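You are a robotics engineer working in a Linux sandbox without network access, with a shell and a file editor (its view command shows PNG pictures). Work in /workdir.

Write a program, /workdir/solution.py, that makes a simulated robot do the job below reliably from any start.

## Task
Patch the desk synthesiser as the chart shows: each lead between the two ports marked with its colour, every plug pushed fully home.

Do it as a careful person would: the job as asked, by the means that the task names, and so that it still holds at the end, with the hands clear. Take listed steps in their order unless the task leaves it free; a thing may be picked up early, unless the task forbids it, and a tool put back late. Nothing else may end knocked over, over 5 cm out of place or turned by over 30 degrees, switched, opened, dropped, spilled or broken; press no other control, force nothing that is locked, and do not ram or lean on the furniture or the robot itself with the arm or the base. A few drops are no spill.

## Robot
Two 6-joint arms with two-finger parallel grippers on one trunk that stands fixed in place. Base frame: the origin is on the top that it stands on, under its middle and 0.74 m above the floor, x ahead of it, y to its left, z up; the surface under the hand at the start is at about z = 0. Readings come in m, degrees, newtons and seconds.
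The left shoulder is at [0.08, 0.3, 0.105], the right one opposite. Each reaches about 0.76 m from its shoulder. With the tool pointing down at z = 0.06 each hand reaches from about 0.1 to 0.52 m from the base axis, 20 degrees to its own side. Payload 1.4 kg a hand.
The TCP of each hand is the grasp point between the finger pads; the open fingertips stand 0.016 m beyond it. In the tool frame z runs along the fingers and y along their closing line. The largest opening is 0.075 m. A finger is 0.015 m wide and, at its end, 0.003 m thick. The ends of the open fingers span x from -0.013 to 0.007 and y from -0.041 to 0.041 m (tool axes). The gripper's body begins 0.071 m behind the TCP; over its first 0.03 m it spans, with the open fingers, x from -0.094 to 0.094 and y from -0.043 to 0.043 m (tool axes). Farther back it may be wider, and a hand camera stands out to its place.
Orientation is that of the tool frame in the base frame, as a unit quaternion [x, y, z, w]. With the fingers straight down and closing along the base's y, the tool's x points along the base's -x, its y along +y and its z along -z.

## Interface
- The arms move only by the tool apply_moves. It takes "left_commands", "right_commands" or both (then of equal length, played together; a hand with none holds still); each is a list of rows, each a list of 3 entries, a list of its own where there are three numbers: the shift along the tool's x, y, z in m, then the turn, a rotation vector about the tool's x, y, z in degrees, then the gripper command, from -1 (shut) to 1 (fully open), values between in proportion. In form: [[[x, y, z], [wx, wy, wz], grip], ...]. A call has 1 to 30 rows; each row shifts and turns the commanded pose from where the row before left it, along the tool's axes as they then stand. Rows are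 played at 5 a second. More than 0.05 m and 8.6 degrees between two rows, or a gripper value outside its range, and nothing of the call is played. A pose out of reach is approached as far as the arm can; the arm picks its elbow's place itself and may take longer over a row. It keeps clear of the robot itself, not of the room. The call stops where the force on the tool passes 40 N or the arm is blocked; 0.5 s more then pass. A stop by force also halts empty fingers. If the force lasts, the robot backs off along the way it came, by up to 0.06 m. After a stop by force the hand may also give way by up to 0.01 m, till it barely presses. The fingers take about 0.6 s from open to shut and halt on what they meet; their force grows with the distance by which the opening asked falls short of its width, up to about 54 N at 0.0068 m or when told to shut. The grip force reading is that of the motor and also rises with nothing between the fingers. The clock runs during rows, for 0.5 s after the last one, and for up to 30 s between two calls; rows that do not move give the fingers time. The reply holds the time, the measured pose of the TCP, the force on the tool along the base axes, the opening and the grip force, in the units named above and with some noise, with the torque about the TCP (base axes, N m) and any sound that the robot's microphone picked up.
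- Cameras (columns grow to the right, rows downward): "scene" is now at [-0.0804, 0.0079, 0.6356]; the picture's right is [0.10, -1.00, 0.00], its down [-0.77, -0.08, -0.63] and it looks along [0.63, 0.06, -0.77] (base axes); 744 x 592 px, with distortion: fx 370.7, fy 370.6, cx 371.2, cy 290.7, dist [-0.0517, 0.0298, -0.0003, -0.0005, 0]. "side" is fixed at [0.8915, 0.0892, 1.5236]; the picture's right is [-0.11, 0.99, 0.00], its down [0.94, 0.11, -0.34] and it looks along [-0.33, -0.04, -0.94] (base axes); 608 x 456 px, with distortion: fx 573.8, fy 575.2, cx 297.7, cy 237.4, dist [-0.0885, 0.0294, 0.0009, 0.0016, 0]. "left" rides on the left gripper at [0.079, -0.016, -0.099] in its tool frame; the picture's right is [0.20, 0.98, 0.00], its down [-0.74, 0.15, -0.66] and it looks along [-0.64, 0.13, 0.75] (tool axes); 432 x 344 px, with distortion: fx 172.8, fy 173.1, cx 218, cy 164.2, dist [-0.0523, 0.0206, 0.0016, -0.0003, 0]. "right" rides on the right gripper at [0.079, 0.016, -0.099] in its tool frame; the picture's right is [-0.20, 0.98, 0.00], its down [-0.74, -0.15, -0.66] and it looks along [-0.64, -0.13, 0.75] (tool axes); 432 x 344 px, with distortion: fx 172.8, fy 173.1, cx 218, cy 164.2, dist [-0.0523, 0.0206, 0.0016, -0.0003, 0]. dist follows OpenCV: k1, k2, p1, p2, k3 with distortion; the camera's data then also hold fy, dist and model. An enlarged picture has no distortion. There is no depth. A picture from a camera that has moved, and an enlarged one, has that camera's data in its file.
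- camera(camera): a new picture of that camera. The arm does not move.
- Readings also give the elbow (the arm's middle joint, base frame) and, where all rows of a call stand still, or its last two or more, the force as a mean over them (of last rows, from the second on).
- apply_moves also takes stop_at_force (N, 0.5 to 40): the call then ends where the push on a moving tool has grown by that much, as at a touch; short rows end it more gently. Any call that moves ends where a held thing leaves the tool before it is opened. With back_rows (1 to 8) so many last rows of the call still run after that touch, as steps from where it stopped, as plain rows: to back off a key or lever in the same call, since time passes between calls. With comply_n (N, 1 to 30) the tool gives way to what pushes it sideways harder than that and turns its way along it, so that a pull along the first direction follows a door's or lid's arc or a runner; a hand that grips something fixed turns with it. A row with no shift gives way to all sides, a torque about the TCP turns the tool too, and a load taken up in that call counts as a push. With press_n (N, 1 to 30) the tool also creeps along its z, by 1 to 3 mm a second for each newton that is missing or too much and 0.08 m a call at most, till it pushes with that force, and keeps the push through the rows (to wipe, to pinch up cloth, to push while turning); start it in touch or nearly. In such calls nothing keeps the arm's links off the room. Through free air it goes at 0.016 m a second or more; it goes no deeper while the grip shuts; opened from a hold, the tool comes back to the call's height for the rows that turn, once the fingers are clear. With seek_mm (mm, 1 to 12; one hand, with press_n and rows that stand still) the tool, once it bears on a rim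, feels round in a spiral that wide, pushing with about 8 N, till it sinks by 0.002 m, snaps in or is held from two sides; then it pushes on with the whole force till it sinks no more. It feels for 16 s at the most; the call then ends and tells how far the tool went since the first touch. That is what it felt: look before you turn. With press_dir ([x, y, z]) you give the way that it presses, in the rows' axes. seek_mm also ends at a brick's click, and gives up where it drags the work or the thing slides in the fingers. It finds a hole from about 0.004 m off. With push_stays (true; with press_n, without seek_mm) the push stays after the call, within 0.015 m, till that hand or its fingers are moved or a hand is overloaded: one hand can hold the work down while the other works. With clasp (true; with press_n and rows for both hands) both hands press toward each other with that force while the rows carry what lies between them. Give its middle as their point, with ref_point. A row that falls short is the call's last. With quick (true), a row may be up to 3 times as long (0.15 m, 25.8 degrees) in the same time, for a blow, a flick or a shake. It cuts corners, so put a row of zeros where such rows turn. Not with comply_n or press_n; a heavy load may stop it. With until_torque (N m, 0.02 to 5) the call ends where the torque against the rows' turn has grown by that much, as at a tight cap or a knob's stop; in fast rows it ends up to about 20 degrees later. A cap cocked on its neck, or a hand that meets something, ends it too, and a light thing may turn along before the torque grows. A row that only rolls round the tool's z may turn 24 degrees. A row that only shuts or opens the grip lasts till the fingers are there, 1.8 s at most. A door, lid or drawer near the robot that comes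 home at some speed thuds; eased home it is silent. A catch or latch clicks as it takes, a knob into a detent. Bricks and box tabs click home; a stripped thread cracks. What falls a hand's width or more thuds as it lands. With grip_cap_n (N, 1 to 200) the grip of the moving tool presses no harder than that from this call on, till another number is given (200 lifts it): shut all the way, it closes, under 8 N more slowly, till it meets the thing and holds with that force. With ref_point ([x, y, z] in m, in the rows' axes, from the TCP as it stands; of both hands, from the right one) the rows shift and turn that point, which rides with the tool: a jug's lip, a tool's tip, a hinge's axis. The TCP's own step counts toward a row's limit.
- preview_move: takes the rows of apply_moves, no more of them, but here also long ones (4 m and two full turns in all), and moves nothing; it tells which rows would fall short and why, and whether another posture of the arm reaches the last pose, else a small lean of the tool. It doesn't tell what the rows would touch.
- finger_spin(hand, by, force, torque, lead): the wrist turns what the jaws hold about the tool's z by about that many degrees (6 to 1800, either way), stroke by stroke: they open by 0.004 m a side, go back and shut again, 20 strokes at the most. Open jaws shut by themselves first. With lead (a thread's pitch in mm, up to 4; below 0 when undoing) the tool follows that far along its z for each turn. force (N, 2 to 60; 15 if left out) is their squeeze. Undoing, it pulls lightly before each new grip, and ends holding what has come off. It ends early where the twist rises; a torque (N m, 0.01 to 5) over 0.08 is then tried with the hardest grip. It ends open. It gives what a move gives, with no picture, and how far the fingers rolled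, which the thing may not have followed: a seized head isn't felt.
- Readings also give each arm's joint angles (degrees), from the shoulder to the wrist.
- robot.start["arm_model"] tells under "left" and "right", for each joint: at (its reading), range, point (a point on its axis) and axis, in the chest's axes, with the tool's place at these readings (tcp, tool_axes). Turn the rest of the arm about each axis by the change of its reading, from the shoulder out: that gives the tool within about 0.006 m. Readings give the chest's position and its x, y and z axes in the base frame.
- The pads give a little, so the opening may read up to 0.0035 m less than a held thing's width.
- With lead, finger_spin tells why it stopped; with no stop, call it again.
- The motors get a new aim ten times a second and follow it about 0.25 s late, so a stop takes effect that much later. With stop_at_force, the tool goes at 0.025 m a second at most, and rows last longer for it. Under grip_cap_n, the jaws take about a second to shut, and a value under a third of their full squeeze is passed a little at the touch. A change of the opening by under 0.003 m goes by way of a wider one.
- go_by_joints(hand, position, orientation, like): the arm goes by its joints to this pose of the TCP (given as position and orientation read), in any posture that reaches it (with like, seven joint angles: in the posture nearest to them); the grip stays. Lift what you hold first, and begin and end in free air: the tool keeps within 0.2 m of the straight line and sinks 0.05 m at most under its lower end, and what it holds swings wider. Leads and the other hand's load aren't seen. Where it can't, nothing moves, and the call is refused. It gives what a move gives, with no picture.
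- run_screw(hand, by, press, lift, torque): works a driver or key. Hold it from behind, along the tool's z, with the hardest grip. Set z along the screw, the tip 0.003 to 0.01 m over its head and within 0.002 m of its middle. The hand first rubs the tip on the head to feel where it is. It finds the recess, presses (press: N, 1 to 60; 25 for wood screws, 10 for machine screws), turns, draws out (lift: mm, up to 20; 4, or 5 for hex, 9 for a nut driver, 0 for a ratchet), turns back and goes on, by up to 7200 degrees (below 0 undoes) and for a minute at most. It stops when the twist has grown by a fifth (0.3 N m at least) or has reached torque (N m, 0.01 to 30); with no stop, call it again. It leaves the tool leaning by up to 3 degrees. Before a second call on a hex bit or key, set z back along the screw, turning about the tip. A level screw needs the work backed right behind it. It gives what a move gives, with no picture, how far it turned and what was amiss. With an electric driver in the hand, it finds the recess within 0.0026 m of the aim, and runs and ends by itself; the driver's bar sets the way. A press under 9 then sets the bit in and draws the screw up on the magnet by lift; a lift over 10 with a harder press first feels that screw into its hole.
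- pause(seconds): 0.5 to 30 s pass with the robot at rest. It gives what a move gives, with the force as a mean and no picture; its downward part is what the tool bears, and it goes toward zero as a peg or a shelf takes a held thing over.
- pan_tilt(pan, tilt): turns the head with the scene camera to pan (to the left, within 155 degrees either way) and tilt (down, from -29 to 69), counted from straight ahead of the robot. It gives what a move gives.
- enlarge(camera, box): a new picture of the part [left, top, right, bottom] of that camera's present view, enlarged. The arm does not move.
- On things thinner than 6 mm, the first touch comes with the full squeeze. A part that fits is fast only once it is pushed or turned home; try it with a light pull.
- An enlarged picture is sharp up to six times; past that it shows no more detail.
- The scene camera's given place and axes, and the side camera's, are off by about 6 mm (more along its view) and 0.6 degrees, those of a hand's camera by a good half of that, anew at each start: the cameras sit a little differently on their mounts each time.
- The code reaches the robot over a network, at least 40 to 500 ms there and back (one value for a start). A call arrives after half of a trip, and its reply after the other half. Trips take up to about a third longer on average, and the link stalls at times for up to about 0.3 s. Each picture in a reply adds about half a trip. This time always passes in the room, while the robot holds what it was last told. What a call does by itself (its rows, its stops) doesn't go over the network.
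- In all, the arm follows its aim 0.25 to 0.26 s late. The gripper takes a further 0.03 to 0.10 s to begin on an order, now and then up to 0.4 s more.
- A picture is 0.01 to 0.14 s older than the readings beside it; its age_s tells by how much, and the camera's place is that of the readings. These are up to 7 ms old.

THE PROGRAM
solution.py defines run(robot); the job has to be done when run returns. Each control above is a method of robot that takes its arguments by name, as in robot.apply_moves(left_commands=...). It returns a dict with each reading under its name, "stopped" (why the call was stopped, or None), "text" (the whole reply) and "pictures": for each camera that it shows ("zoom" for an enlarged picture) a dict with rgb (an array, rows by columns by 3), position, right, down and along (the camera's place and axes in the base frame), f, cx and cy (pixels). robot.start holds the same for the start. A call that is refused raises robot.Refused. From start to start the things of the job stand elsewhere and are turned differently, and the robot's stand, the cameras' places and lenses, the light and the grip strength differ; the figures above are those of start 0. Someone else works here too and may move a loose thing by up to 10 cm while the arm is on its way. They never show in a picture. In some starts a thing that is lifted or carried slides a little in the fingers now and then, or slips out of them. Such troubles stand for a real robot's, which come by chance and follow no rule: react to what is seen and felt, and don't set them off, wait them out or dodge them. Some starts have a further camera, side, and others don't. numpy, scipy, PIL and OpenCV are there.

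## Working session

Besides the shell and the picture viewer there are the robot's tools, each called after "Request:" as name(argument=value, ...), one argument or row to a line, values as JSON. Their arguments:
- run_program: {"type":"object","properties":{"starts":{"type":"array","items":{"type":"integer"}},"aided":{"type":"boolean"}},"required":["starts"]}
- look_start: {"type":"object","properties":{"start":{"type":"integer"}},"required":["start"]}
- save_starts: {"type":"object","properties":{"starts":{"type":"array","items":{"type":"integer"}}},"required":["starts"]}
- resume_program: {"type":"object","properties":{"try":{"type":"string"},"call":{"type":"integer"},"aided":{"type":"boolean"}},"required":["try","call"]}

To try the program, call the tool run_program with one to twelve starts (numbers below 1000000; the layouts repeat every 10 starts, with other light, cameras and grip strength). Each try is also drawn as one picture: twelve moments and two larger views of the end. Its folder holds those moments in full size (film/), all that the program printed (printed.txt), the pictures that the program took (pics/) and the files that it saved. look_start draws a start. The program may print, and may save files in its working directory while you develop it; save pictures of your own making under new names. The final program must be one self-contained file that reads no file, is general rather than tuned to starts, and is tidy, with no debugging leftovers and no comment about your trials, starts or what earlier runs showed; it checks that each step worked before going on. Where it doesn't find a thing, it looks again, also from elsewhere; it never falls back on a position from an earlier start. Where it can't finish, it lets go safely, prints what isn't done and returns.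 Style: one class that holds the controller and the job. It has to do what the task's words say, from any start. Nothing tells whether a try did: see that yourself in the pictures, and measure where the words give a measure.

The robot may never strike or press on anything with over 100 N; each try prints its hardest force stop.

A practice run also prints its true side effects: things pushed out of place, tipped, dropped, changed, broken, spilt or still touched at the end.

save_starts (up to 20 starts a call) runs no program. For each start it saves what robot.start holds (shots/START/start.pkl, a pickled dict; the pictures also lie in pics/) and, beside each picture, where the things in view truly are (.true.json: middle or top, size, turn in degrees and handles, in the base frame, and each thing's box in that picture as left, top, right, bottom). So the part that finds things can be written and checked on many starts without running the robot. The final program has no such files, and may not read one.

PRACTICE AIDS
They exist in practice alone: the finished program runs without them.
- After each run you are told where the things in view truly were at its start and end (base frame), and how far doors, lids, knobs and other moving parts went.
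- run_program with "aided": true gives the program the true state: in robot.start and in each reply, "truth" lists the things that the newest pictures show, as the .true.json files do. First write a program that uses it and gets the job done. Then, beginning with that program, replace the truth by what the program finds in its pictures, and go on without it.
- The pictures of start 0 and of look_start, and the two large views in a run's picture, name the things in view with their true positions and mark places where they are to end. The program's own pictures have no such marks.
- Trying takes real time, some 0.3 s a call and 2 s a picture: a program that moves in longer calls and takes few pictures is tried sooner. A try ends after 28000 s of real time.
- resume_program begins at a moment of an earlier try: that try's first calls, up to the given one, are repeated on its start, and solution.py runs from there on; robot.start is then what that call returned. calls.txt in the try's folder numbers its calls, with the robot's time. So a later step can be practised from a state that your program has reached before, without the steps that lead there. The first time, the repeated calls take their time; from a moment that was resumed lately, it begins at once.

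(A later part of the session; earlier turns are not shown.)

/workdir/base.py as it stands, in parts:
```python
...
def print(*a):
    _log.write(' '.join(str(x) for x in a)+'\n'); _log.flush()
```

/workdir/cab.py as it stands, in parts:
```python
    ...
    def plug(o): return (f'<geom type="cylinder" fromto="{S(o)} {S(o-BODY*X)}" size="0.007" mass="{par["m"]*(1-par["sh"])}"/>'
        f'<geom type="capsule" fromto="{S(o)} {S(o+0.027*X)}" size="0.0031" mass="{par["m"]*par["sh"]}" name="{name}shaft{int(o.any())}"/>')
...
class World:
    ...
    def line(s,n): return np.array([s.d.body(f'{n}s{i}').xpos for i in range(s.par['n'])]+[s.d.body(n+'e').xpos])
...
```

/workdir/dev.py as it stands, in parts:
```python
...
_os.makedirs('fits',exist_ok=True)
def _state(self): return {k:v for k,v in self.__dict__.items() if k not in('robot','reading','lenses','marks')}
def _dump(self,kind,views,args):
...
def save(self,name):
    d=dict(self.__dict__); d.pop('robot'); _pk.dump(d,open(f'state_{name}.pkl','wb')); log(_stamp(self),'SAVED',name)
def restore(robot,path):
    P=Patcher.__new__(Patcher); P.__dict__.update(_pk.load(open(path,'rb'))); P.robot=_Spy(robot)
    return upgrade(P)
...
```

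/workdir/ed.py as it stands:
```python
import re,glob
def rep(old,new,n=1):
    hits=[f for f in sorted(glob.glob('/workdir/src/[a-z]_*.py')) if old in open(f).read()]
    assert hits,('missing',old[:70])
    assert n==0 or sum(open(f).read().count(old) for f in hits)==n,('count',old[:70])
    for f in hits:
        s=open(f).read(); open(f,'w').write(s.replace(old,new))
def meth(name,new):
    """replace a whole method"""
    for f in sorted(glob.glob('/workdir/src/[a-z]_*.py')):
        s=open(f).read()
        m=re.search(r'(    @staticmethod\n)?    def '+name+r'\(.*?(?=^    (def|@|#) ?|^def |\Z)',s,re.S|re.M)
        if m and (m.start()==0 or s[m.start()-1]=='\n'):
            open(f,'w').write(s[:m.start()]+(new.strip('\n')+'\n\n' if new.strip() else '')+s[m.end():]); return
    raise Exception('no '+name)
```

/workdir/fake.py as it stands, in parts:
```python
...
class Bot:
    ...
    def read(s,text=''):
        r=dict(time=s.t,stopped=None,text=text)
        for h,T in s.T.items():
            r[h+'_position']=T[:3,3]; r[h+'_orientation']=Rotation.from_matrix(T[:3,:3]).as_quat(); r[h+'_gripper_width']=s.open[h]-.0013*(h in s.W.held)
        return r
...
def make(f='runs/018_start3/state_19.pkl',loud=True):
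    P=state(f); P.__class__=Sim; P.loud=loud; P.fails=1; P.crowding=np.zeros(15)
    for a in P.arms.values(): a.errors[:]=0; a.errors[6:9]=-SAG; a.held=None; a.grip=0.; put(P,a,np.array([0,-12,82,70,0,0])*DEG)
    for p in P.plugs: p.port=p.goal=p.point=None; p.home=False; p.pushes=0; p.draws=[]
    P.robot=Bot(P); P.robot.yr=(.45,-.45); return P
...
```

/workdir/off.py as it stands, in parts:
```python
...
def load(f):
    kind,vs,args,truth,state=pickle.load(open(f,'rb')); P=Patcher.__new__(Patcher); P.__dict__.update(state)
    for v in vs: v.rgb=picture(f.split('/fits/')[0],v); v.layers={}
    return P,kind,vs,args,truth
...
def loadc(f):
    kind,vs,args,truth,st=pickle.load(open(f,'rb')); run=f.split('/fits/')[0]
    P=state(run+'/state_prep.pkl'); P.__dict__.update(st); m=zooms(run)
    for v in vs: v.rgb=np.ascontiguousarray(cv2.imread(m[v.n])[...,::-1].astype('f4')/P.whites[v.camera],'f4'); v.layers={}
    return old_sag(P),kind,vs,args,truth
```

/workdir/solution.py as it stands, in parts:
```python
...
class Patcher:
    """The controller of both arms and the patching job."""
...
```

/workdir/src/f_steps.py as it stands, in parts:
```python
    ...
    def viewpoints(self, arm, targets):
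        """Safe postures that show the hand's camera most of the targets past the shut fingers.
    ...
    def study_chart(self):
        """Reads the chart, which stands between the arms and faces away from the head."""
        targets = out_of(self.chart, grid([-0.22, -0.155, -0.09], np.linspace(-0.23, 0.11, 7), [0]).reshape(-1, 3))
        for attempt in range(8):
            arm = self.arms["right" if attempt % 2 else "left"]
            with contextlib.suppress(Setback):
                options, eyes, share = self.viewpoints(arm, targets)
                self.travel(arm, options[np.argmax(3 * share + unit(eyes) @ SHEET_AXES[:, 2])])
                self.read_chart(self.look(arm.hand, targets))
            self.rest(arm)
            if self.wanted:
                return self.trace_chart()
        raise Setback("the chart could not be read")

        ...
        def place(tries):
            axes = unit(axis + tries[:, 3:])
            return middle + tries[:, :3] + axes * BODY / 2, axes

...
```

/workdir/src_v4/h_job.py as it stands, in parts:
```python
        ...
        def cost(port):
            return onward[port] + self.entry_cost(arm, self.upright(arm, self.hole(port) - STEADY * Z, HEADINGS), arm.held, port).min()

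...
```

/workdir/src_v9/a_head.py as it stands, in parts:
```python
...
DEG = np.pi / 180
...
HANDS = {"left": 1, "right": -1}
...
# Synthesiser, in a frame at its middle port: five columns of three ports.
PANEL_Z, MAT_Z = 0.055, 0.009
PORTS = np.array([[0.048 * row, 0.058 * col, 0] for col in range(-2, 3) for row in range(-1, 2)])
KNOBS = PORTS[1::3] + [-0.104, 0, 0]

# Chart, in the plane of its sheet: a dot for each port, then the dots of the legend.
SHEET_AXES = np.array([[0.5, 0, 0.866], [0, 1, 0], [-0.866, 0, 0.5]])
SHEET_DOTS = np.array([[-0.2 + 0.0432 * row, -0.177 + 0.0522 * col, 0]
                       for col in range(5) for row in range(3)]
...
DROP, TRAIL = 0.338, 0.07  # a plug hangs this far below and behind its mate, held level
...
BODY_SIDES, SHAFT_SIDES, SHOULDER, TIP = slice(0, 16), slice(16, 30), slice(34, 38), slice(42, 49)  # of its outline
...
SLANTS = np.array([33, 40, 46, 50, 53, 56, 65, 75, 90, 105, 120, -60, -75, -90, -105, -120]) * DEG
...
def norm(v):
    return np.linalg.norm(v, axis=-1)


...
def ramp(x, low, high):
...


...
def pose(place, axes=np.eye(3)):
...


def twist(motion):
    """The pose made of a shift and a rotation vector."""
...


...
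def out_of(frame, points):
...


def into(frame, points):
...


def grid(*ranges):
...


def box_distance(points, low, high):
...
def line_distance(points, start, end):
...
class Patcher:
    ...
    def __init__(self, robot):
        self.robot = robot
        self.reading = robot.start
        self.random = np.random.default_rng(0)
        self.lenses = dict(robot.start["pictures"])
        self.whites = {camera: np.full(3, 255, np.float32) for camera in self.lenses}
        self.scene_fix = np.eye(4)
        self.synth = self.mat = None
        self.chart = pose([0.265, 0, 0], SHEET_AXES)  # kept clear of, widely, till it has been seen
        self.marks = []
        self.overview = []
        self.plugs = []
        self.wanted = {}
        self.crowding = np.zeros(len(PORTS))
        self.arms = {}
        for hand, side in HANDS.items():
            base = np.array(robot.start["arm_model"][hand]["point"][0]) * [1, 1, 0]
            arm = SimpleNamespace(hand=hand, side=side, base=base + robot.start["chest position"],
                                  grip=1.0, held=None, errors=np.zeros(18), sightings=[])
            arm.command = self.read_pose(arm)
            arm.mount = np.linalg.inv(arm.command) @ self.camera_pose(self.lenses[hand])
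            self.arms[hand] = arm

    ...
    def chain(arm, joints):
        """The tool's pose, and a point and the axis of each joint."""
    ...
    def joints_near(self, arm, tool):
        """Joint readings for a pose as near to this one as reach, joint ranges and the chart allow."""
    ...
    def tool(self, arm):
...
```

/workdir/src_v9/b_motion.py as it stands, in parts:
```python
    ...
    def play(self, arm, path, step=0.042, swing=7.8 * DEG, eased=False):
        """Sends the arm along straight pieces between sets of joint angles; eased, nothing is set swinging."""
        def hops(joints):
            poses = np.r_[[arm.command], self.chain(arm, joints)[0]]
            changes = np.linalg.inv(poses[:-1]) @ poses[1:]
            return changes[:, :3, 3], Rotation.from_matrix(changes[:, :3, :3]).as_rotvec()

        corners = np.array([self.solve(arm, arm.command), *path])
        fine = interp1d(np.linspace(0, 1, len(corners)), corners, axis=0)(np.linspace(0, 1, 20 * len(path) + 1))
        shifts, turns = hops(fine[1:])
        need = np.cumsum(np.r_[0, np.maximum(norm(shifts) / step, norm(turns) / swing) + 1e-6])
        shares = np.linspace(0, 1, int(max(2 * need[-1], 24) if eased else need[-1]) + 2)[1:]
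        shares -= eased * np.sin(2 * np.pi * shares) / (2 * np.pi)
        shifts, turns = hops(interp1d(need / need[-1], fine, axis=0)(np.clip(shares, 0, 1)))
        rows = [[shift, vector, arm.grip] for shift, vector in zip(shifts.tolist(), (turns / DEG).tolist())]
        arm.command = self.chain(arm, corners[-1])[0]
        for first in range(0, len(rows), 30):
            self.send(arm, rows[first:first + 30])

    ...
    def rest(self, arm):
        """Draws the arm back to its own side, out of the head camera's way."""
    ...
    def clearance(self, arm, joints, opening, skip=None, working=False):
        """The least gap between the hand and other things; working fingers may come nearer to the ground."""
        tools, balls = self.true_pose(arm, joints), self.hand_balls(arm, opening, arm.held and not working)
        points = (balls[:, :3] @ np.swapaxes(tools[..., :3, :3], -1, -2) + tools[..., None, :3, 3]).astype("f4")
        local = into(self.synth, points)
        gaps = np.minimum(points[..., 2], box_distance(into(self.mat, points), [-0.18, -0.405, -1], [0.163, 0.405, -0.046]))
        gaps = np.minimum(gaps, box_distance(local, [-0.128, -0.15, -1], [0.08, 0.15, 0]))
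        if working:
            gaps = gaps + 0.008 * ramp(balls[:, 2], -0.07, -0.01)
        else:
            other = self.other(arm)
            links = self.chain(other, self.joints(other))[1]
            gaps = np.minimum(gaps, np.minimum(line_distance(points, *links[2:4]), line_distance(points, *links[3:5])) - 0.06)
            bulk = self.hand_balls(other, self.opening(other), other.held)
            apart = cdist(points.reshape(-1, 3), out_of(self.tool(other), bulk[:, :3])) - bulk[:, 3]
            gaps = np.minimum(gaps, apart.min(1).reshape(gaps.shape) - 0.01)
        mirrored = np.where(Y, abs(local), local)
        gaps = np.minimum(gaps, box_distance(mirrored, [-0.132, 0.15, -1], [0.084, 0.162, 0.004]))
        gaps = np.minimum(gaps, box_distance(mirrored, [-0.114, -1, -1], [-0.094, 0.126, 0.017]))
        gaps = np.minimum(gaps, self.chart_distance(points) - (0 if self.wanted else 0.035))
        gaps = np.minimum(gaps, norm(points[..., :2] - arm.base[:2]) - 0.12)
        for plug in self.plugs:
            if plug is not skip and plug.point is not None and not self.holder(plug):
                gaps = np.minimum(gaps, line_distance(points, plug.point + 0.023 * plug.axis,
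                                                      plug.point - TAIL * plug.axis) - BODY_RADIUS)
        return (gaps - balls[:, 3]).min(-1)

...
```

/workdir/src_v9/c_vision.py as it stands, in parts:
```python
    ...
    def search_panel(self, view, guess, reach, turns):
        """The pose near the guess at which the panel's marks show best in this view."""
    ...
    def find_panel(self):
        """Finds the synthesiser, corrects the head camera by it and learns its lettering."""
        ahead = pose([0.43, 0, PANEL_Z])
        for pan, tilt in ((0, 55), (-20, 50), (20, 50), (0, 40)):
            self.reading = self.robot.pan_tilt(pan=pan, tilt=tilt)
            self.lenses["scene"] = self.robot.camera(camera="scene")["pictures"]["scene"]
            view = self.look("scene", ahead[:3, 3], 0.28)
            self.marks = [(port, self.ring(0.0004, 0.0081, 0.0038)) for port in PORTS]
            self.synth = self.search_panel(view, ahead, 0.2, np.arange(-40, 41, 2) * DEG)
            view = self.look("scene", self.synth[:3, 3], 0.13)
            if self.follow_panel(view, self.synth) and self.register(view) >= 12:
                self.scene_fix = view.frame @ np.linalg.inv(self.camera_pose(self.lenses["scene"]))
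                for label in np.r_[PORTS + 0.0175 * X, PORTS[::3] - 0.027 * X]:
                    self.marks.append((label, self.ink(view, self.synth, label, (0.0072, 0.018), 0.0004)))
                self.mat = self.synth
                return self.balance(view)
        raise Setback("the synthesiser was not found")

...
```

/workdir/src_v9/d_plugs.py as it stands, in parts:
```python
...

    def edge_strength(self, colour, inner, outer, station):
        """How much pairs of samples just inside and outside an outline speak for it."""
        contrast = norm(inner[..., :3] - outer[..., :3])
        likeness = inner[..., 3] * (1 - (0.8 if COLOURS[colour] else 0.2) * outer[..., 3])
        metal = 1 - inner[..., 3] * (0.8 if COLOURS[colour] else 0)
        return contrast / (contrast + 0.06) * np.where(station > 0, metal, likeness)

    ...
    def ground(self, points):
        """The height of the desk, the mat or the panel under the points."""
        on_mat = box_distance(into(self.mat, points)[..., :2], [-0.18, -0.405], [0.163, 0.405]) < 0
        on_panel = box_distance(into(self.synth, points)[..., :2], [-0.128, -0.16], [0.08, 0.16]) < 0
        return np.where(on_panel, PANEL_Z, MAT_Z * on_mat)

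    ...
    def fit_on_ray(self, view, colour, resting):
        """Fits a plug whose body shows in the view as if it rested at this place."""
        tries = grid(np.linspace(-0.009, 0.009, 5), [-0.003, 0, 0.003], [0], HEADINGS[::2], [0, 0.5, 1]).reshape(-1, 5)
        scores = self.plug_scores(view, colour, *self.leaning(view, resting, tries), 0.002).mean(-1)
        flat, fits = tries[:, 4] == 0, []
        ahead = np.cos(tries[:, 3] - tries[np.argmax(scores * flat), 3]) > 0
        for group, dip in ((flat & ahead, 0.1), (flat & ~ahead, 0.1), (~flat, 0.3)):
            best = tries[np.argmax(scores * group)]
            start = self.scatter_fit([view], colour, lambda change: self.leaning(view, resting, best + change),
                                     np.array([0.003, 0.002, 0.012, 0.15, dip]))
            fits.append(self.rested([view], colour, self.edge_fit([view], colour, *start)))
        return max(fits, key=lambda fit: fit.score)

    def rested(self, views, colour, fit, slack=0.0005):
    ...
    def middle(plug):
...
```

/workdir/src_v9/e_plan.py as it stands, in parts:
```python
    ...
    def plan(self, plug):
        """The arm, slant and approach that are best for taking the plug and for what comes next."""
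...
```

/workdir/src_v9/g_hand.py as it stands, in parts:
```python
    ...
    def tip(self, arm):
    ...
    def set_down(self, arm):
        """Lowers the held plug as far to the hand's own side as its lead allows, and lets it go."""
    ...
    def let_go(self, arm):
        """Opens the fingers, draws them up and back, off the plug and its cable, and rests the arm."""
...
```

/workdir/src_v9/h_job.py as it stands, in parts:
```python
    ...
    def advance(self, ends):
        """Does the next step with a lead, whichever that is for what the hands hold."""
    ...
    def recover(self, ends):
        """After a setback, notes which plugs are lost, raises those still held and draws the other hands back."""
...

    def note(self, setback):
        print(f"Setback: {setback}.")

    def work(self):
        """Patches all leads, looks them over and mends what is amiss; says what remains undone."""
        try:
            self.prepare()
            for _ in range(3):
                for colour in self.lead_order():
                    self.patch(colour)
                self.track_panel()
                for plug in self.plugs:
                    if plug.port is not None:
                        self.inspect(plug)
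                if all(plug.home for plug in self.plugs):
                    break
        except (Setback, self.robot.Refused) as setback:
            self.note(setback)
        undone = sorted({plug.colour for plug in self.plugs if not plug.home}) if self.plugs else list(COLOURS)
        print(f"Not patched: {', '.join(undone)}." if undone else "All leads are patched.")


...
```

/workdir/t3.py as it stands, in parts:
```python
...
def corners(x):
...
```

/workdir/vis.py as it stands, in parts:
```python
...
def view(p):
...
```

View /workdir/tmp/o.png

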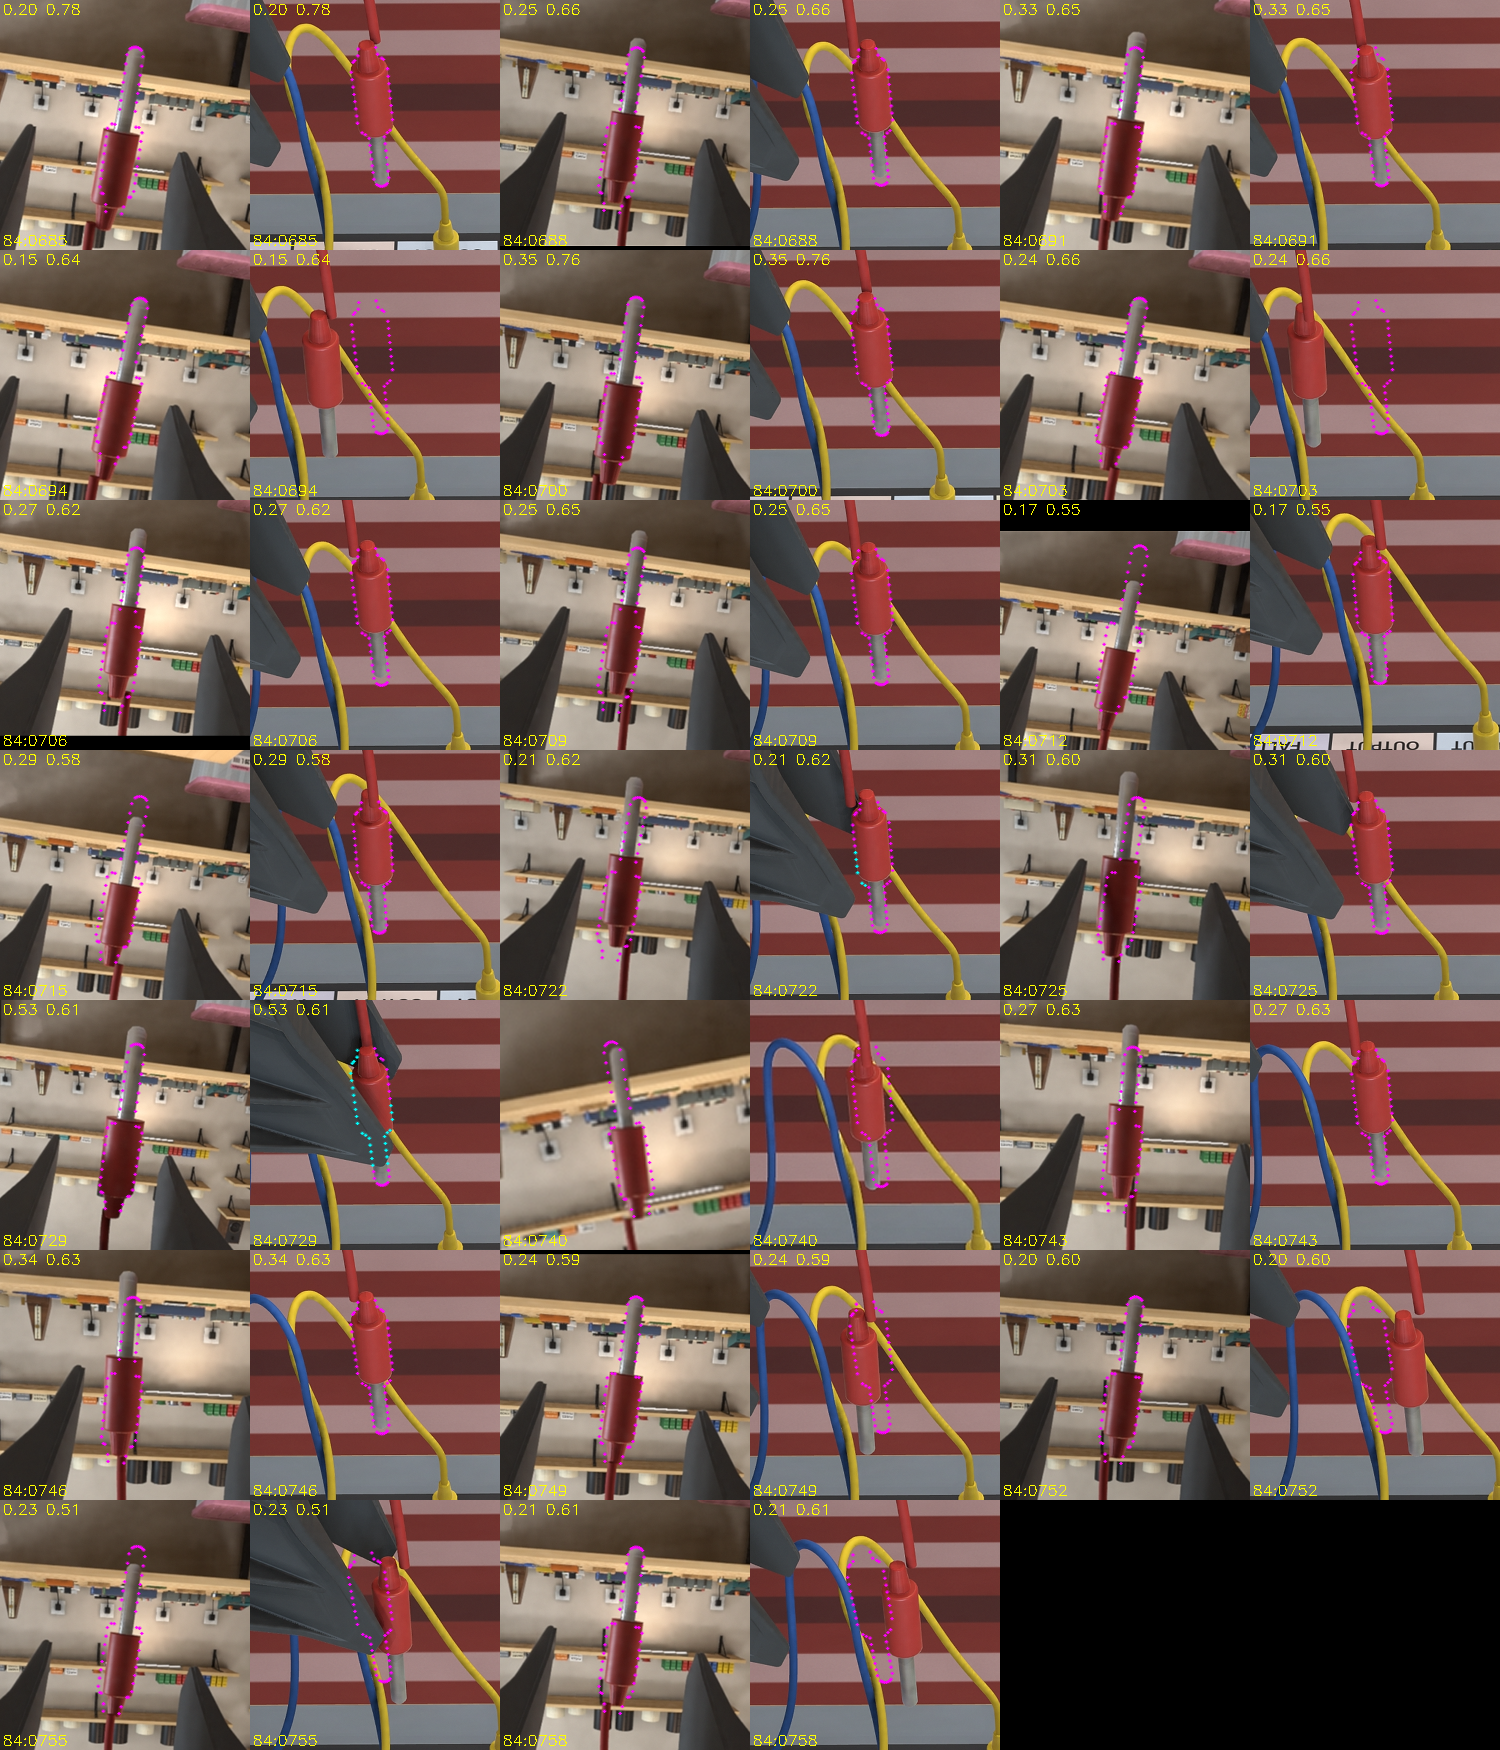

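```bash
cd /workdir && cat > p1.py <<'EOF'
from ed import *
rep("        return max(fits, key=lambda fit: fit.score)\n","        return max(fits, key=lambda fit: fit.score * (1 - 0.15 * abs(fit.axis[2])))\n")
rep('''        """Fits a plug whose body shows in the view as if it rested at this place."""''','''        """Fits a plug whose body shows in the view as if it rested at this place; in doubt, it lies flat."""''')
rep("""        arm.command = self.chain(arm, corners[-1])[0]
""","")
rep("""        self.overview = []
        stopped =""","""        self.overview = []
        for shift, vector, _ in rows:
            arm.command = arm.command @ twist(np.r_[shift, np.radians(vector)])
        stopped =""")
rep("""        self.reading = robot.start
""","""        self.troubles = Setback, robot.Refused
        self.reading = robot.start
""")
rep("            self.synth = self.search_panel(view, ahead,","            self.synth = self.mat = self.search_panel(view, ahead,")
rep("""            with contextlib.suppress(Setback):
                if not arm.held or arm.held.port""","""            with contextlib.suppress(*self.troubles):
                if not arm.held or arm.held.port""")
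meth('patch','''
    def clear_hands(self):
        """Lays down whatever the hands still hold, and draws them back."""
        for arm in self.arms.values():
            with contextlib.suppress(*self.troubles):
                if arm.held:
                    self.set_down(arm)
            with contextlib.suppress(*self.troubles):
                if arm.held:
                    self.let_go(arm)
                self.rest(arm)

    def patch(self, colour):
        """Works at one lead till both its plugs are home, or else lays it down."""
        ends, setbacks = [plug for plug in self.plugs if plug.colour == colour], 0
        for _ in range(40):
            if setbacks > 7 or all(plug.home for plug in ends):
                break
            try:
                self.advance(ends)
            except self.troubles as setback:
                self.note(setback)
                setbacks += 1
                self.recover(ends)
        self.clear_hands()
''')
rep("""        except (Setback, self.robot.Refused) as setback:
            self.note(setback)
""","""        except self.troubles as setback:
            self.note(setback)
            self.clear_hands()
""")
EOF
python3 p1.py; cat > k18.py <<'EOF'
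from off import *
import sys
n=bad=0
for f in sorted(glob.glob(f'runs/{sys.argv[1]}/fits/*_ray_*.pkl')):
    P,kind,vs,(colour,resting,(old,)),truth=loadc(f)
    if min(old.score,old.body)<.42: continue
    new=P.fit_on_ray(vs[0],colour,resting); n+=1
    t=sorted([x for x in truth if x['name']==colour+' patch plug'],key=lambda x:norm(np.array(x['centre'])-new.point))[:1]
    if abs(old.axis[2])>.03 or abs(new.axis[2])>.03: print(f[14:27],colour,'old %.2f new %.2f sc %.2f %.2f'%(old.axis[2],new.axis[2],old.score,new.score),[x.get('tilt') for x in t],flush=True)
print(n)
EOF
OMP_NUM_THREADS=1 timeout 550 python3 k18.py '037_*' > tmp/a.txt & OMP_NUM_THREADS=1 timeout 550 python3 k18.py '038_*'; wait; cat tmp/a.txt; cat src/[a-z]_*.py | awk 'length>120' | wc -l
```

```text
80/fits/0047_ blue old 0.13 new 0.13 sc 0.64 0.64 [90]
80/fits/1107_ orange old 0.13 new 0.13 sc 0.75 0.75 []
80/fits/1108_ orange old 0.14 new 0.14 sc 0.73 0.73 []
81/fits/1052_ orange old 0.12 new 0.12 sc 0.76 0.76 []
81/fits/1053_ orange old 0.12 new 0.12 sc 0.77 0.77 []
82/fits/0046_ blue old 0.12 new 0.12 sc 0.64 0.64 [90]
82/fits/0047_ blue old 0.13 new 0.13 sc 0.63 0.63 [90]
82/fits/0691_ red old -0.59 new 0.00 sc 0.68 0.67 [90]
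82/fits/0692_ red old -0.57 new 0.00 sc 0.66 0.64 [90]
82/fits/0716_ red old -0.59 new 0.00 sc 0.68 0.67 [90]
82/fits/1037_ orange old 0.13 new 0.13 sc 0.73 0.73 []
82/fits/1038_ orange old 0.13 new 0.13 sc 0.75 0.75 []
83/fits/0045_ blue old 0.14 new 0.14 sc 0.58 0.59 [90]
83/fits/0046_ blue old 0.13 new 0.13 sc 0.61 0.60 [90]
83/fits/0600_ red old -0.58 new 0.00 sc 0.65 0.64 [90]
83/fits/0993_ orange old 0.13 new 0.13 sc 0.72 0.72 []
83/fits/0994_ orange old 0.12 new 0.12 sc 0.73 0.73 []
84/fits/0046_ blue old 0.12 new 0.12 sc 0.65 0.65 [90]
84/fits/0047_ blue old 0.13 new 0.13 sc 0.62 0.62 [90]
84/fits/1283_ orange old 0.13 new 0.13 sc 0.71 0.71 []
84/fits/1284_ orange old 0.13 new 0.13 sc 0.74 0.74 []
85/fits/0045_ blue old 0.19 new 0.19 sc 0.63 0.63 [90]
85/fits/0445_ yellow old 0.12 new 0.00 sc 0.67 0.62 [90]
85/fits/0963_ orange old 0.18 new 0.18 sc 0.71 0.71 []
85/fits/0964_ orange old 0.19 new 0.19 sc 0.68 0.68 []
86/fits/0046_ blue old 0.13 new 0.13 sc 0.66 0.66 [90]
86/fits/0047_ blue old 0.13 new 0.13 sc 0.67 0.67 [90]
86/fits/1021_ orange old 0.13 new 0.13 sc 0.70 0.70 []
86/fits/1022_ orange old 0.14 new 0.14 sc 0.67 0.67 []
87/fits/0046_ blue old 0.14 new 0.14 sc 0.63 0.63 [90]
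87/fits/0047_ blue old 0.13 new 0.13 sc 0.64 0.64 [90]
87/fits/0597_ red old -0.58 new 0.00 sc 0.66 0.64 [90]
87/fits/0746_ white old -0.10 new -0.10 sc 0.67 0.67 [90]
87/fits/0991_ orange old 0.13 new 0.13 sc 0.72 0.72 []
87/fits/0992_ orange old 0.14 new 0.14 sc 0.68 0.68 []
88/fits/0045_ blue old 0.13 new 0.13 sc 0.65 0.65 [90]
88/fits/0046_ blue old 0.12 new 0.12 sc 0.66 0.66 [90]
88/fits/1015_ orange old 0.12 new 0.12 sc 0.75 0.75 []
88/fits/1016_ orange old 0.13 new 0.13 sc 0.72 0.72 []
89/fits/0047_ blue old 0.12 new 0.12 sc 0.66 0.66 [90]
95/fits/0046_ blue old 0.18 new 0.18 sc 0.67 0.67 [90]
95/fits/0440_ yellow old 0.13 new 0.13 sc 0.67 0.67 [90]
95/fits/0635_ red old -0.62 new 0.00 sc 0.66 0.65 [90]
95/fits/1242_ orange old 0.18 new 0.18 sc 0.69 0.69 []
95/fits/1243_ orange old 0.18 new 0.18 sc 0.65 0.65 []
97/fits/0047_ blue old 0.13 new 0.13 sc 0.63 0.63 [90]
97/fits/1053_ orange old 0.12 new 0.12 sc 0.73 0.73 []
97/fits/1054_ orange old 0.12 new 0.12 sc 0.69 0.69 []
144
59/fits/0046_ blue old 0.12 new 0.12 sc 0.69 0.69 [90]
59/fits/0872_ orange old 0.13 new 0.13 sc 0.64 0.64 []
59/fits/0873_ orange old 0.12 new 0.12 sc 0.72 0.72 []
60/fits/0045_ blue old 0.13 new 0.13 sc 0.67 0.67 [90]
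60/fits/1042_ orange old 0.13 new 0.13 sc 0.74 0.74 []
60/fits/1043_ orange old 0.12 new 0.12 sc 0.72 0.72 []
62/fits/0045_ blue old 0.13 new 0.13 sc 0.69 0.69 [90]
62/fits/0046_ blue old 0.13 new 0.13 sc 0.69 0.69 [90]
62/fits/0648_ red old -0.58 new 0.00 sc 0.68 0.66 [90]
62/fits/0678_ red old -0.58 new 0.00 sc 0.68 0.66 [90]
62/fits/1019_ orange old 0.13 new 0.13 sc 0.76 0.76 []
62/fits/1020_ orange old 0.13 new 0.13 sc 0.75 0.75 []
63/fits/0045_ blue old 0.13 new 0.13 sc 0.63 0.63 [90]
63/fits/1032_ orange old 0.13 new 0.13 sc 0.71 0.71 []
63/fits/1033_ orange old 0.13 new 0.13 sc 0.70 0.70 []
64/fits/0045_ blue old 0.13 new 0.13 sc 0.67 0.67 [90]
64/fits/0929_ orange old 0.13 new 0.13 sc 0.73 0.72 []
64/fits/0930_ orange old 0.13 new 0.13 sc 0.70 0.70 []
65/fits/0047_ blue old 0.18 new 0.18 sc 0.60 0.60 [90]
65/fits/0048_ blue old 0.19 new 0.19 sc 0.60 0.61 [90]
66/fits/0045_ blue old 0.12 new 0.12 sc 0.68 0.68 [90]
66/fits/0046_ blue old 0.13 new 0.13 sc 0.68 0.68 [90]
66/fits/1083_ orange old 0.12 new 0.12 sc 0.76 0.76 []
66/fits/1084_ orange old 0.13 new 0.13 sc 0.73 0.73 []
67/fits/0660_ white old -0.24 new -0.24 sc 0.69 0.69 [90]
67/fits/0908_ orange old 0.12 new 0.12 sc 0.73 0.73 []
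67/fits/0909_ orange old 0.13 new 0.13 sc 0.71 0.71 []
69/fits/0045_ blue old 0.13 new 0.13 sc 0.65 0.65 [90]
69/fits/0046_ blue old 0.13 new 0.13 sc 0.64 0.63 [90]
69/fits/0571_ red old -0.59 new 0.00 sc 0.66 0.65 [90]
69/fits/0910_ orange old 0.13 new 0.13 sc 0.74 0.74 []
69/fits/0911_ orange old 0.13 new 0.13 sc 0.72 0.72 []
71/fits/0045_ blue old 0.13 new 0.13 sc 0.60 0.60 [90]
71/fits/0046_ blue old 0.12 new 0.13 sc 0.66 0.67 [90]
71/fits/1001_ orange old 0.13 new 0.13 sc 0.72 0.72 []
71/fits/1002_ orange old 0.13 new 0.13 sc 0.71 0.71 []
75/fits/0045_ blue old 0.17 new 0.17 sc 0.66 0.66 [90]
75/fits/0046_ blue old 0.19 new 0.19 sc 0.63 0.62 [90]
75/fits/1293_ orange old 0.18 new 0.18 sc 0.68 0.68 []
75/fits/1294_ orange old 0.18 new 0.18 sc 0.72 0.72 []
78/fits/1012_ orange old 0.12 new 0.12 sc 0.77 0.77 []
133
31
```

```bash
cd /workdir && cat src/[a-z]_*.py > tmp/before.py; awk 'length>120' tmp/before.py; python3 - <<'EOF'
import ast,re
s=open('/workdir/tmp/before.py').read(); t=ast.parse(s)
names=[n.name for n in ast.walk(t) if isinstance(n,ast.FunctionDef)]
print('unused defs',[n for n in names if len(re.findall(r'\b'+n+r'\b',s))<2])
consts=[x.id for n in t.body if isinstance(n,ast.Assign) for tg in n.targets for x in ast.walk(tg) if isinstance(x,ast.Name)]
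print('unused consts',[n for n in consts if len(re.findall(r'\b'+n+r'\b',s))<2])
for f in ast.walk(t):
    if isinstance(f,ast.FunctionDef):
        st={n.id for n in ast.walk(f) if isinstance(n,ast.Name) and isinstance(n.ctx,ast.Store)}|{a.arg for a in f.args.args}
        ld={n.id for n in ast.walk(f) if isinstance(n,ast.Name) and isinstance(n.ctx,ast.Load)}
        if st-ld-{'_'}: print(f.name,st-ld-{'_'})
EOF
```

```text
        room = np.minimum(0.022 if arm.held else 0.035, np.minimum(ends[0] + 0.12 * shares, ends[1] + 0.12 * shares[::-1]) - 0.002)
            best = np.r_[keep, keep[self.random.integers(len(keep), size=36)] + self.random.normal(size=(36, 3, 6)) * spread]
        gaps = np.minimum(points[..., 2], box_distance(into(self.mat, points), [-0.18, -0.405, -1], [0.163, 0.405, -0.046]))
            gaps = np.minimum(gaps, np.minimum(line_distance(points, *links[2:4]), line_distance(points, *links[3:5])) - 0.06)
        points = np.concatenate([links[..., i:i + 1, :] * (1 - shares) + links[..., i + 1:i + 2, :] * shares + side * depth
            guess = self.search_panel(self.look("scene", self.synth[:3, 3], 0.25), self.synth, 0.13, np.arange(-30, 31, 2) * DEG)
        room = out_of(self.synth, PORTS[:, None] + grid(*[np.linspace(-0.024, 0.024, 33)] * 2, [0, 0.03]).reshape(-1, 3))
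        """Corrects a hand's view by the panel, and the arm's errors too if they prove far off; says whether it could."""
        return ramp(off, 1.3 * leeway, 0.7 / leeway) * ramp(saturation, least - 0.08, least + 0.1) * ramp(value, 0.05, 0.14)
        sides = metal[:, SHAFT_SIDES].reshape(shaft.shape[:3]) / (1 + (norm(shaft - np.median(shaft, 1)[:, None]) / 0.1) ** 2)
        return sides.prod(2).mean(1) * (1 + tip.mean(1) + coloured[:, SHOULDER].mean(1)) / 2 + 0.3 * coloured[:, BODY_SIDES].mean(1)
            rows = [np.eye(9)[6:] / slack, np.eye(9)[:6] / np.repeat([0.003, 0.1, 1], 3), [np.r_[0 * X, axis, 0 * X] * 1e4]]
                rows.append(np.c_[outward, station[:, None] * outward, outward * (view.camera in HANDS)] * trust[:, None])
        return SimpleNamespace(point=point, axis=axis, drift=drift, body=body, shaft=shaft, score=body ** 0.6 * shaft ** 0.4)
            if min(fit.score, fit.body) > 0.42 and all(norm(self.middle(fit) - self.middle(each)) > 0.012 for each in found):
        tilted = self.edge_fit(views, colour, fit.point, fit.axis, [(stations[lowest], Z, rest[lowest], 0.001)], fit.drift, slack)
        return cost + sum(2 + 2 * ramp(abs(HEADINGS - heading), 25 * DEG, 0) for tried, heading in arm.grasp.entries if tried == port)
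            plans.append(SimpleNamespace(arm=arm, cost=cost.min(), slant=SLANTS[cost.argmin()], angle=angles[cost.argmin()]))
        yield [guess for view, middle in zip(self.overview, middles) for guess in self.likely_plugs(view, colour, middle, 0.3)]
                   ([0.11, -0.09, -0.04], [0.11, 0.09, -0.04], [-0.02, 0, 0], [-0.02, -0.28, -0.04], [-0.02, 0.28, -0.04])]
            patches = [patch for patch in sorted(patches, key=lambda patch: norm(patch - known[0])) if norm(patch - known[0]) < 0.5]
                options, eyes, share = self.viewpoints(arm, patch + grid([-0.1, 0, 0.1], [-0.1, 0, 0.1], [0]).reshape(-1, 3))
        """Looks for a plug that hangs near the spot, up to kink off the plumb: in the head's view, then along its lines of sight."""
        best = np.argmax(near * self.held_scores(hand, plug.colour, points, plug.axis) * np.tile(about[likely], len(depths)) ** 8
            grasp = self.grasp_pose(plug.point + drift + 0.002 * Z * (plug.port is not None), plug.axis, plan.slant, approach)
        """Goes up to a pose in steps. If that moves the synthesiser, the camera passes over the tautest loop to shed it."""
        return self.joints_near(arm, pose(spot + TRAIL * (axes @ arm.grasp.axis) * [1, 1, 0] - axes @ arm.grasp.point, axes))
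        along, aside, lean = np.moveaxis(grid(np.arange(-10, 11) / 1000, np.arange(-18, 19) / 1000, np.arange(-21, 22, 3) * DEG), -1, 0)
        """Pushes the entered plug on: in its own port till it snaps home, if the hand has room, else till it is steady."""
        """Brings both held plugs upright side by side, the one that has to go farthest over its port; returns its arm."""
                    self.rise(arm, self.raised(arm, self.tool(arm), 0, PANEL_Z + self.headroom(arm.held) - self.tip(arm)[2]))
unused defs ['run', '__init__']
unused consts ['KNOBS']
edge_strength {'self'}
note {'self'}
```

```bash
cd /workdir && cat > p1.py <<'EOF'
from ed import *
def brk(line,at,indent):
    assert line.count(at)==1,(line,at)
    a,b=line.split(at); rep(line,a.rstrip()+'\n'+' '*indent+at+b)
rep("KNOBS = PORTS[1::3] + [-0.104, 0, 0]\n","")
brk("np.minimum(0.022 if arm.held else 0.035, np.minimum(ends[0]","np.minimum(ends[0]",26)
brk("keep[self.random.integers(len(keep), size=36)] + self.random.normal","+ self.random.normal",25)
brk("gaps = np.minimum(points[..., 2], box_distance(into(self.mat","box_distance",26)
brk("np.minimum(line_distance(points, *links[2:4]), line_distance(points, *links[3:5]))","line_distance(points, *links[3:5])",47)
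brk("links[..., i + 1:i + 2, :] * shares + side * depth\n","+ side * depth",33)
rep("+ side * depth\n                                 for i, side","+ side * depth for i, side")
brk('self.synth[:3, 3], 0.25), self.synth, 0.13, np.arange',"self.synth, 0.13",38)
brk("room = out_of(self.synth, PORTS[:, None] + grid(","+ grid(",22)
rep("Corrects a hand's view by the panel, and the arm's errors too if they prove far off; says whether it could.","Corrects a hand's view by the panel, and the arm's errors too if far off; says whether it could.")
rep("        return ramp(off, 1.3 * leeway, 0.7 / leeway) * ramp(saturation, least - 0.08, least + 0.1) * ramp(value, 0.05, 0.14)",
"        return (ramp(off, 1.3 * leeway, 0.7 / leeway) * ramp(saturation, least - 0.08, least + 0.1)\n                * ramp(value, 0.05, 0.14))")
rep("        sides = metal[:, SHAFT_SIDES].reshape(shaft.shape[:3]) / (1 + (norm(shaft - np.median(shaft, 1)[:, None]) / 0.1) ** 2)",
"        sides = (metal[:, SHAFT_SIDES].reshape(shaft.shape[:3])\n                 / (1 + (norm(shaft - np.median(shaft, 1)[:, None]) / 0.1) ** 2))")
rep("        return sides.prod(2).mean(1) * (1 + tip.mean(1) + coloured[:, SHOULDER].mean(1)) / 2 + 0.3 * coloured[:, BODY_SIDES].mean(1)",
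"        return (sides.prod(2).mean(1) * (1 + tip.mean(1) + coloured[:, SHOULDER].mean(1)) / 2\n                + 0.3 * coloured[:, BODY_SIDES].mean(1))")
brk("np.repeat([0.003, 0.1, 1], 3), [np.r_[0 * X","[np.r_[0 * X",20)
brk("outward * (view.camera in HANDS)] * trust[:, None])","* trust[:, None]",28)
brk("drift=drift, body=body, shaft=shaft, score","body=body",31)
rep("            if min(fit.score, fit.body) > 0.42 and all(norm(self.middle(fit) - self.middle(each)) > 0.012 for each in found):",
"            if (min(fit.score, fit.body) > 0.42\n                    and all(norm(self.middle(fit) - self.middle(each)) > 0.012 for each in found)):")
brk("fit.point, fit.axis, [(stations[lowest]","[(stations[lowest]",31)
brk("25 * DEG, 0) for tried, heading","for tried",26)
brk("cost=cost.min(), slant=SLANTS","slant=SLANTS",41)
brk("zip(self.overview, middles) for guess in","for guess in",15)
brk("[-0.02, 0, 0], [-0.02, -0.28, -0.04]","[-0.02, -0.28",20)
brk("norm(patch - known[0])) if norm(patch","if norm(patch",23)
brk("self.viewpoints(arm, patch + grid","arm, patch",20)
rep('''"""Looks for a plug that hangs near the spot, up to kink off the plumb: in the head's view, then along its lines of sight."""''',
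'''"""Looks for a plug that hangs near the spot, up to kink off the plumb.

        The head's view gives lines of sight, and both views are then searched along them.
        """''')
brk("points, plug.axis) * np.tile(about[likely], len(depths)) ** 8","* np.tile(about",25)
brk("0.002 * Z * (plug.port is not None), plug.axis, plan.slant","plug.axis, plan.slant",36)
rep("Goes up to a pose in steps. If that moves the synthesiser, the camera passes over the tautest loop to shed it.","Goes up in steps. If that moves the synthesiser, the camera passes over the tautest loop to shed it.")
brk("self.joints_near(arm, pose(spot + TRAIL","arm, pose(",12)
brk("np.arange(-18, 19) / 1000, np.arange(-21","np.arange(-21",46)
rep("Pushes the entered plug on: in its own port till it snaps home, if the hand has room, else till it is steady.","Pushes the plug on: in its own port till it snaps home, if the hand has room, else till it is steady.")
rep("Brings both held plugs upright side by side, the one that has to go farthest over its port; returns its arm.","Holds both plugs upright side by side, the one that has farthest to go over its port; returns its arm.")
brk("self.tool(arm), 0, PANEL_Z + self.headroom","PANEL_Z + self.headroom",47)
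rep("PANEL_Z, MAT_Z","PANEL_Z, MAT_Z",0)
EOF
python3 p1.py && cat src/[a-z]_*.py > tmp/after.py && python3 - <<'EOF'
import ast,difflib
def u(f):
    t=ast.parse(open(f).read())
    for n in ast.walk(t):
        if isinstance(n,ast.FunctionDef) and ast.get_docstring(n): n.body=n.body[1:]
    return ast.unparse(t).split('\n')
print('\n'.join(l for l in difflib.unified_diff(u('/workdir/tmp/before.py'),u('/workdir/tmp/after.py'),n=0)))
EOF
cat > p1.py <<'EOF'
from ed import *
rep("""

# Chart, in the plane""","""
# The corners of its case, of a side cheek, of half its row of knobs and of the mat under it.
CASE = np.array([[-0.128, -0.15, -1], [0.08, 0.15, 0]])
CHEEK = np.array([[-0.132, 0.15, -1], [0.084, 0.162, 0.004]])
KNOBS = np.array([[-0.114, -1, -1], [-0.094, 0.126, 0.017]])
MAT = np.array([[-0.18, -0.405, -1], [0.163, 0.405, -0.046]])

# Chart, in the plane""")
rep("""np.minimum(points[..., 2],
                          box_distance(into(self.mat, points), [-0.18, -0.405, -1], [0.163, 0.405, -0.046]))""","np.minimum(points[..., 2], box_distance(into(self.mat, points), *MAT))")
rep("box_distance(local, [-0.128, -0.15, -1], [0.08, 0.15, 0])","box_distance(local, *CASE)")
rep("box_distance(mirrored, [-0.132, 0.15, -1], [0.084, 0.162, 0.004])","box_distance(mirrored, *CHEEK)")
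rep("box_distance(mirrored, [-0.114, -1, -1], [-0.094, 0.126, 0.017])","box_distance(mirrored, *KNOBS)")
rep("[..., :2], [-0.18, -0.405], [0.163, 0.405]) < 0","[..., :2], *MAT[:, :2]) < 0")
rep("    def edge_strength(self, colour,","    @staticmethod\n    def edge_strength(colour,")
rep("    def note(self, setback):","    @staticmethod\n    def note(setback):")
EOF
python3 p1.py; cat src/[a-z]_*.py | awk 'length>120'; (OMP_NUM_THREADS=1 python3 fake.py red > tmp/a.txt 2>&1 &  OMP_NUM_THREADS=1 python3 fake.py yellow 2>&1 | tail -22; wait; tail -15 tmp/a.txt)
```

```text
--- 

+++ 

@@ -32 +31,0 @@

-KNOBS = PORTS[1::3] + [-0.104, 0, 0]
    try: P.patch(c)
         ~~~~~~~^^^
  File "<string>", line 1784, in patch
  File "<string>", line 1764, in clear_hands
AttributeError: 'Sim' object has no attribute 'troubles'
  take    r  t9 slant 50 [ -9  25 101  62  39  77] limit 12.4 gap 0.1 hands 440.6 brush -0.0 pull -0.0
  lift    r  t11 slant 50 [-9 19 96 73 39 77] limit 14.3 gap 16.5 hands 459.8 brush -0.0 pull -0.0
  hang    r  t28 slant 50 [  45    6   40   36   -7 -101] limit 7.0 gap 32.0 hands 269.3 brush -0.0 pull -0.2
    seek [-2. 21.  1.]
  catch   l  t73 slant 58 [-26  13  56  75 -50  48] limit 0.8 gap -0.2 hands 131.5 brush -0.0 pull -0.2
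  hover   r  t77 slant 50 [ 16   7  62  84  43 -53] limit 2.8 gap 146.7 hands 65.8 brush -0.0 pull -0.1
  hover   l  t80 slant 58 [ -6  23  45  76 -50  47] limit 11.2 gap 160.9 hands 118.5 brush -0.0 pull -0.1
  hover   r  t82 slant 50 [ 28  33  31  68  32 -30] limit 5.1 gap 167.5 hands 97.8 brush -0.7 pull -0.1
  enter   r 8 t92 slant 50 [ 26  37  57  51  38 -41] limit 8.5 gap 22.3 hands 98.2 brush -0.3 pull -0.1
  push    r  t105 slant 50 [ 26  38  61  46  38 -41] limit 36.8 gap 3.2 hands 114.7 brush -0.6 pull -0.1
  regrip  r  t109 slant 50 [ 26  38  60  47  38 -41] limit 40.2 gap 0.1 hands 121.0 brush -0.6 pull -0.1
  push    r  t113 slant 50 [ 26  38  61  46  38 -41] limit 40.5 gap 3.3 hands 121.9 brush -0.5 pull -0.1
  let_go  r  t122 None [  0 -12  82  70   0   0] limit 7.5 gap 3.3 hands 109.4 brush -0.5 pull -0.1
  enter   l 9 t133 slant 58 [-17   9 101  34 -49  46] limit 12.4 gap 19.0 hands 326.2 brush -0.0 pull -0.1
  push    l  t145 slant 58 [-17  11 105  28 -49  46] limit 30.8 gap 12.6 hands 353.9 brush -0.0 pull -0.0
  let_go  l  t159 None [  0 -12  82  70   0   0] limit 0.9 gap 5.0 hands 334.4 brush -0.0 pull -0.0
37.61191964149475
  take    r  t9 slant 53 [-6 43 69 69 37 82] limit 10.5 gap 0.1 hands 434.6 brush -0.0 pull -0.0
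  lift    r  t11 slant 53 [-6 40 63 79 37 82] limit 8.5 gap 17.1 hands 471.2 brush -0.0 pull -0.0
  hang    r  t28 slant 53 [  44    5   41   36   -7 -101] limit 7.0 gap 32.0 hands 271.9 brush -0.0 pull -0.2
    seek [ 7. 20.  0.]
  catch   l  t69 slant 57 [-26  14  54  76 -50  49] limit 0.8 gap -2.4 hands 132.6 brush -0.0 pull -0.2
  hover   r  t73 slant 53 [ 14   6  64  82  47 -53] limit 5.2 gap 144.4 hands 68.3 brush -0.0 pull -0.1
  hover   l  t74 slant 57 [-24  18  52  77 -50  50] limit 9.8 gap 151.3 hands 113.5 brush -0.0 pull -0.0
  hover   r  t75 slant 53 [ 14  10  59  82  47 -53] limit 4.8 gap 170.4 hands 105.9 brush -0.0 pull -0.0
  enter   l 6 t87 slant 57 [-37   2 113   8  -6   5] limit 17.8 gap 23.8 hands 100.6 brush -0.0 pull -0.1
  push    l  t99 slant 57 [-37   5 116   3  -6   5] limit 24.5 gap 12.7 hands 113.8 brush -0.0 pull -0.1
  let_go  l  t108 None [  0 -12  82  70   0   0] limit 10.0 gap 4.9 hands 106.1 brush -0.0 pull -0.1
  enter   r 5 t119 slant 53 [ 18  35  61  57  47 -54] limit 1.1 gap 31.1 hands 309.1 brush -0.0 pull -0.1
  push    r  t131 slant 53 [ 18  36  65  52  47 -54] limit 30.9 gap 12.7 hands 335.9 brush -0.0 pull -0.0
  let_go  r  t145 None [  0 -12  82  70   0   0] limit 1.6 gap 5.0 hands 317.8 brush -0.0 pull -0.0
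37.47419190406799
```

```bash
cd /workdir && sed -i 's/P.loud=loud; P.fails=1;/P.loud=loud; P.fails=1; P.troubles=(Setback,Refused);/' fake.py && sed -i "s/d.pop('robot');/d.pop('robot'); d.pop('troubles');/; s/('robot','reading','lenses','marks')/('robot','reading','lenses','marks','troubles')/; s/P.robot=_Spy(robot)$/P.robot=_Spy(robot); P.troubles=(Setback,robot.Refused)/" dev.py && rm -rf src_v10 && cp -r src src_v10 && cat src/[a-z]_*.py > solution.py && python3 -m py_compile solution.py && python3 - <<'EOF'
import pickle,importlib.util
spec=importlib.util.spec_from_file_location('s','/workdir/solution.py'); m=importlib.util.module_from_spec(spec); spec.loader.exec_module(m)
class R:
    class Refused(Exception): pass
    start=pickle.load(open('/workdir/shots/0/start.pkl','rb'))
print(m.Patcher(R()).troubles)
EOF
grep -n -i -E 'truth|open\(|pickle|debug|start [0-9]|run [0-9]|trial|todo' solution.py; wc solution.py; df -h . | tail -1
```

```text
(<class 's.Setback'>, <class '__main__.R.Refused'>)
  1811  12152 100535 solution.py
/dev/vda        252G   34G   48G  42% /
```

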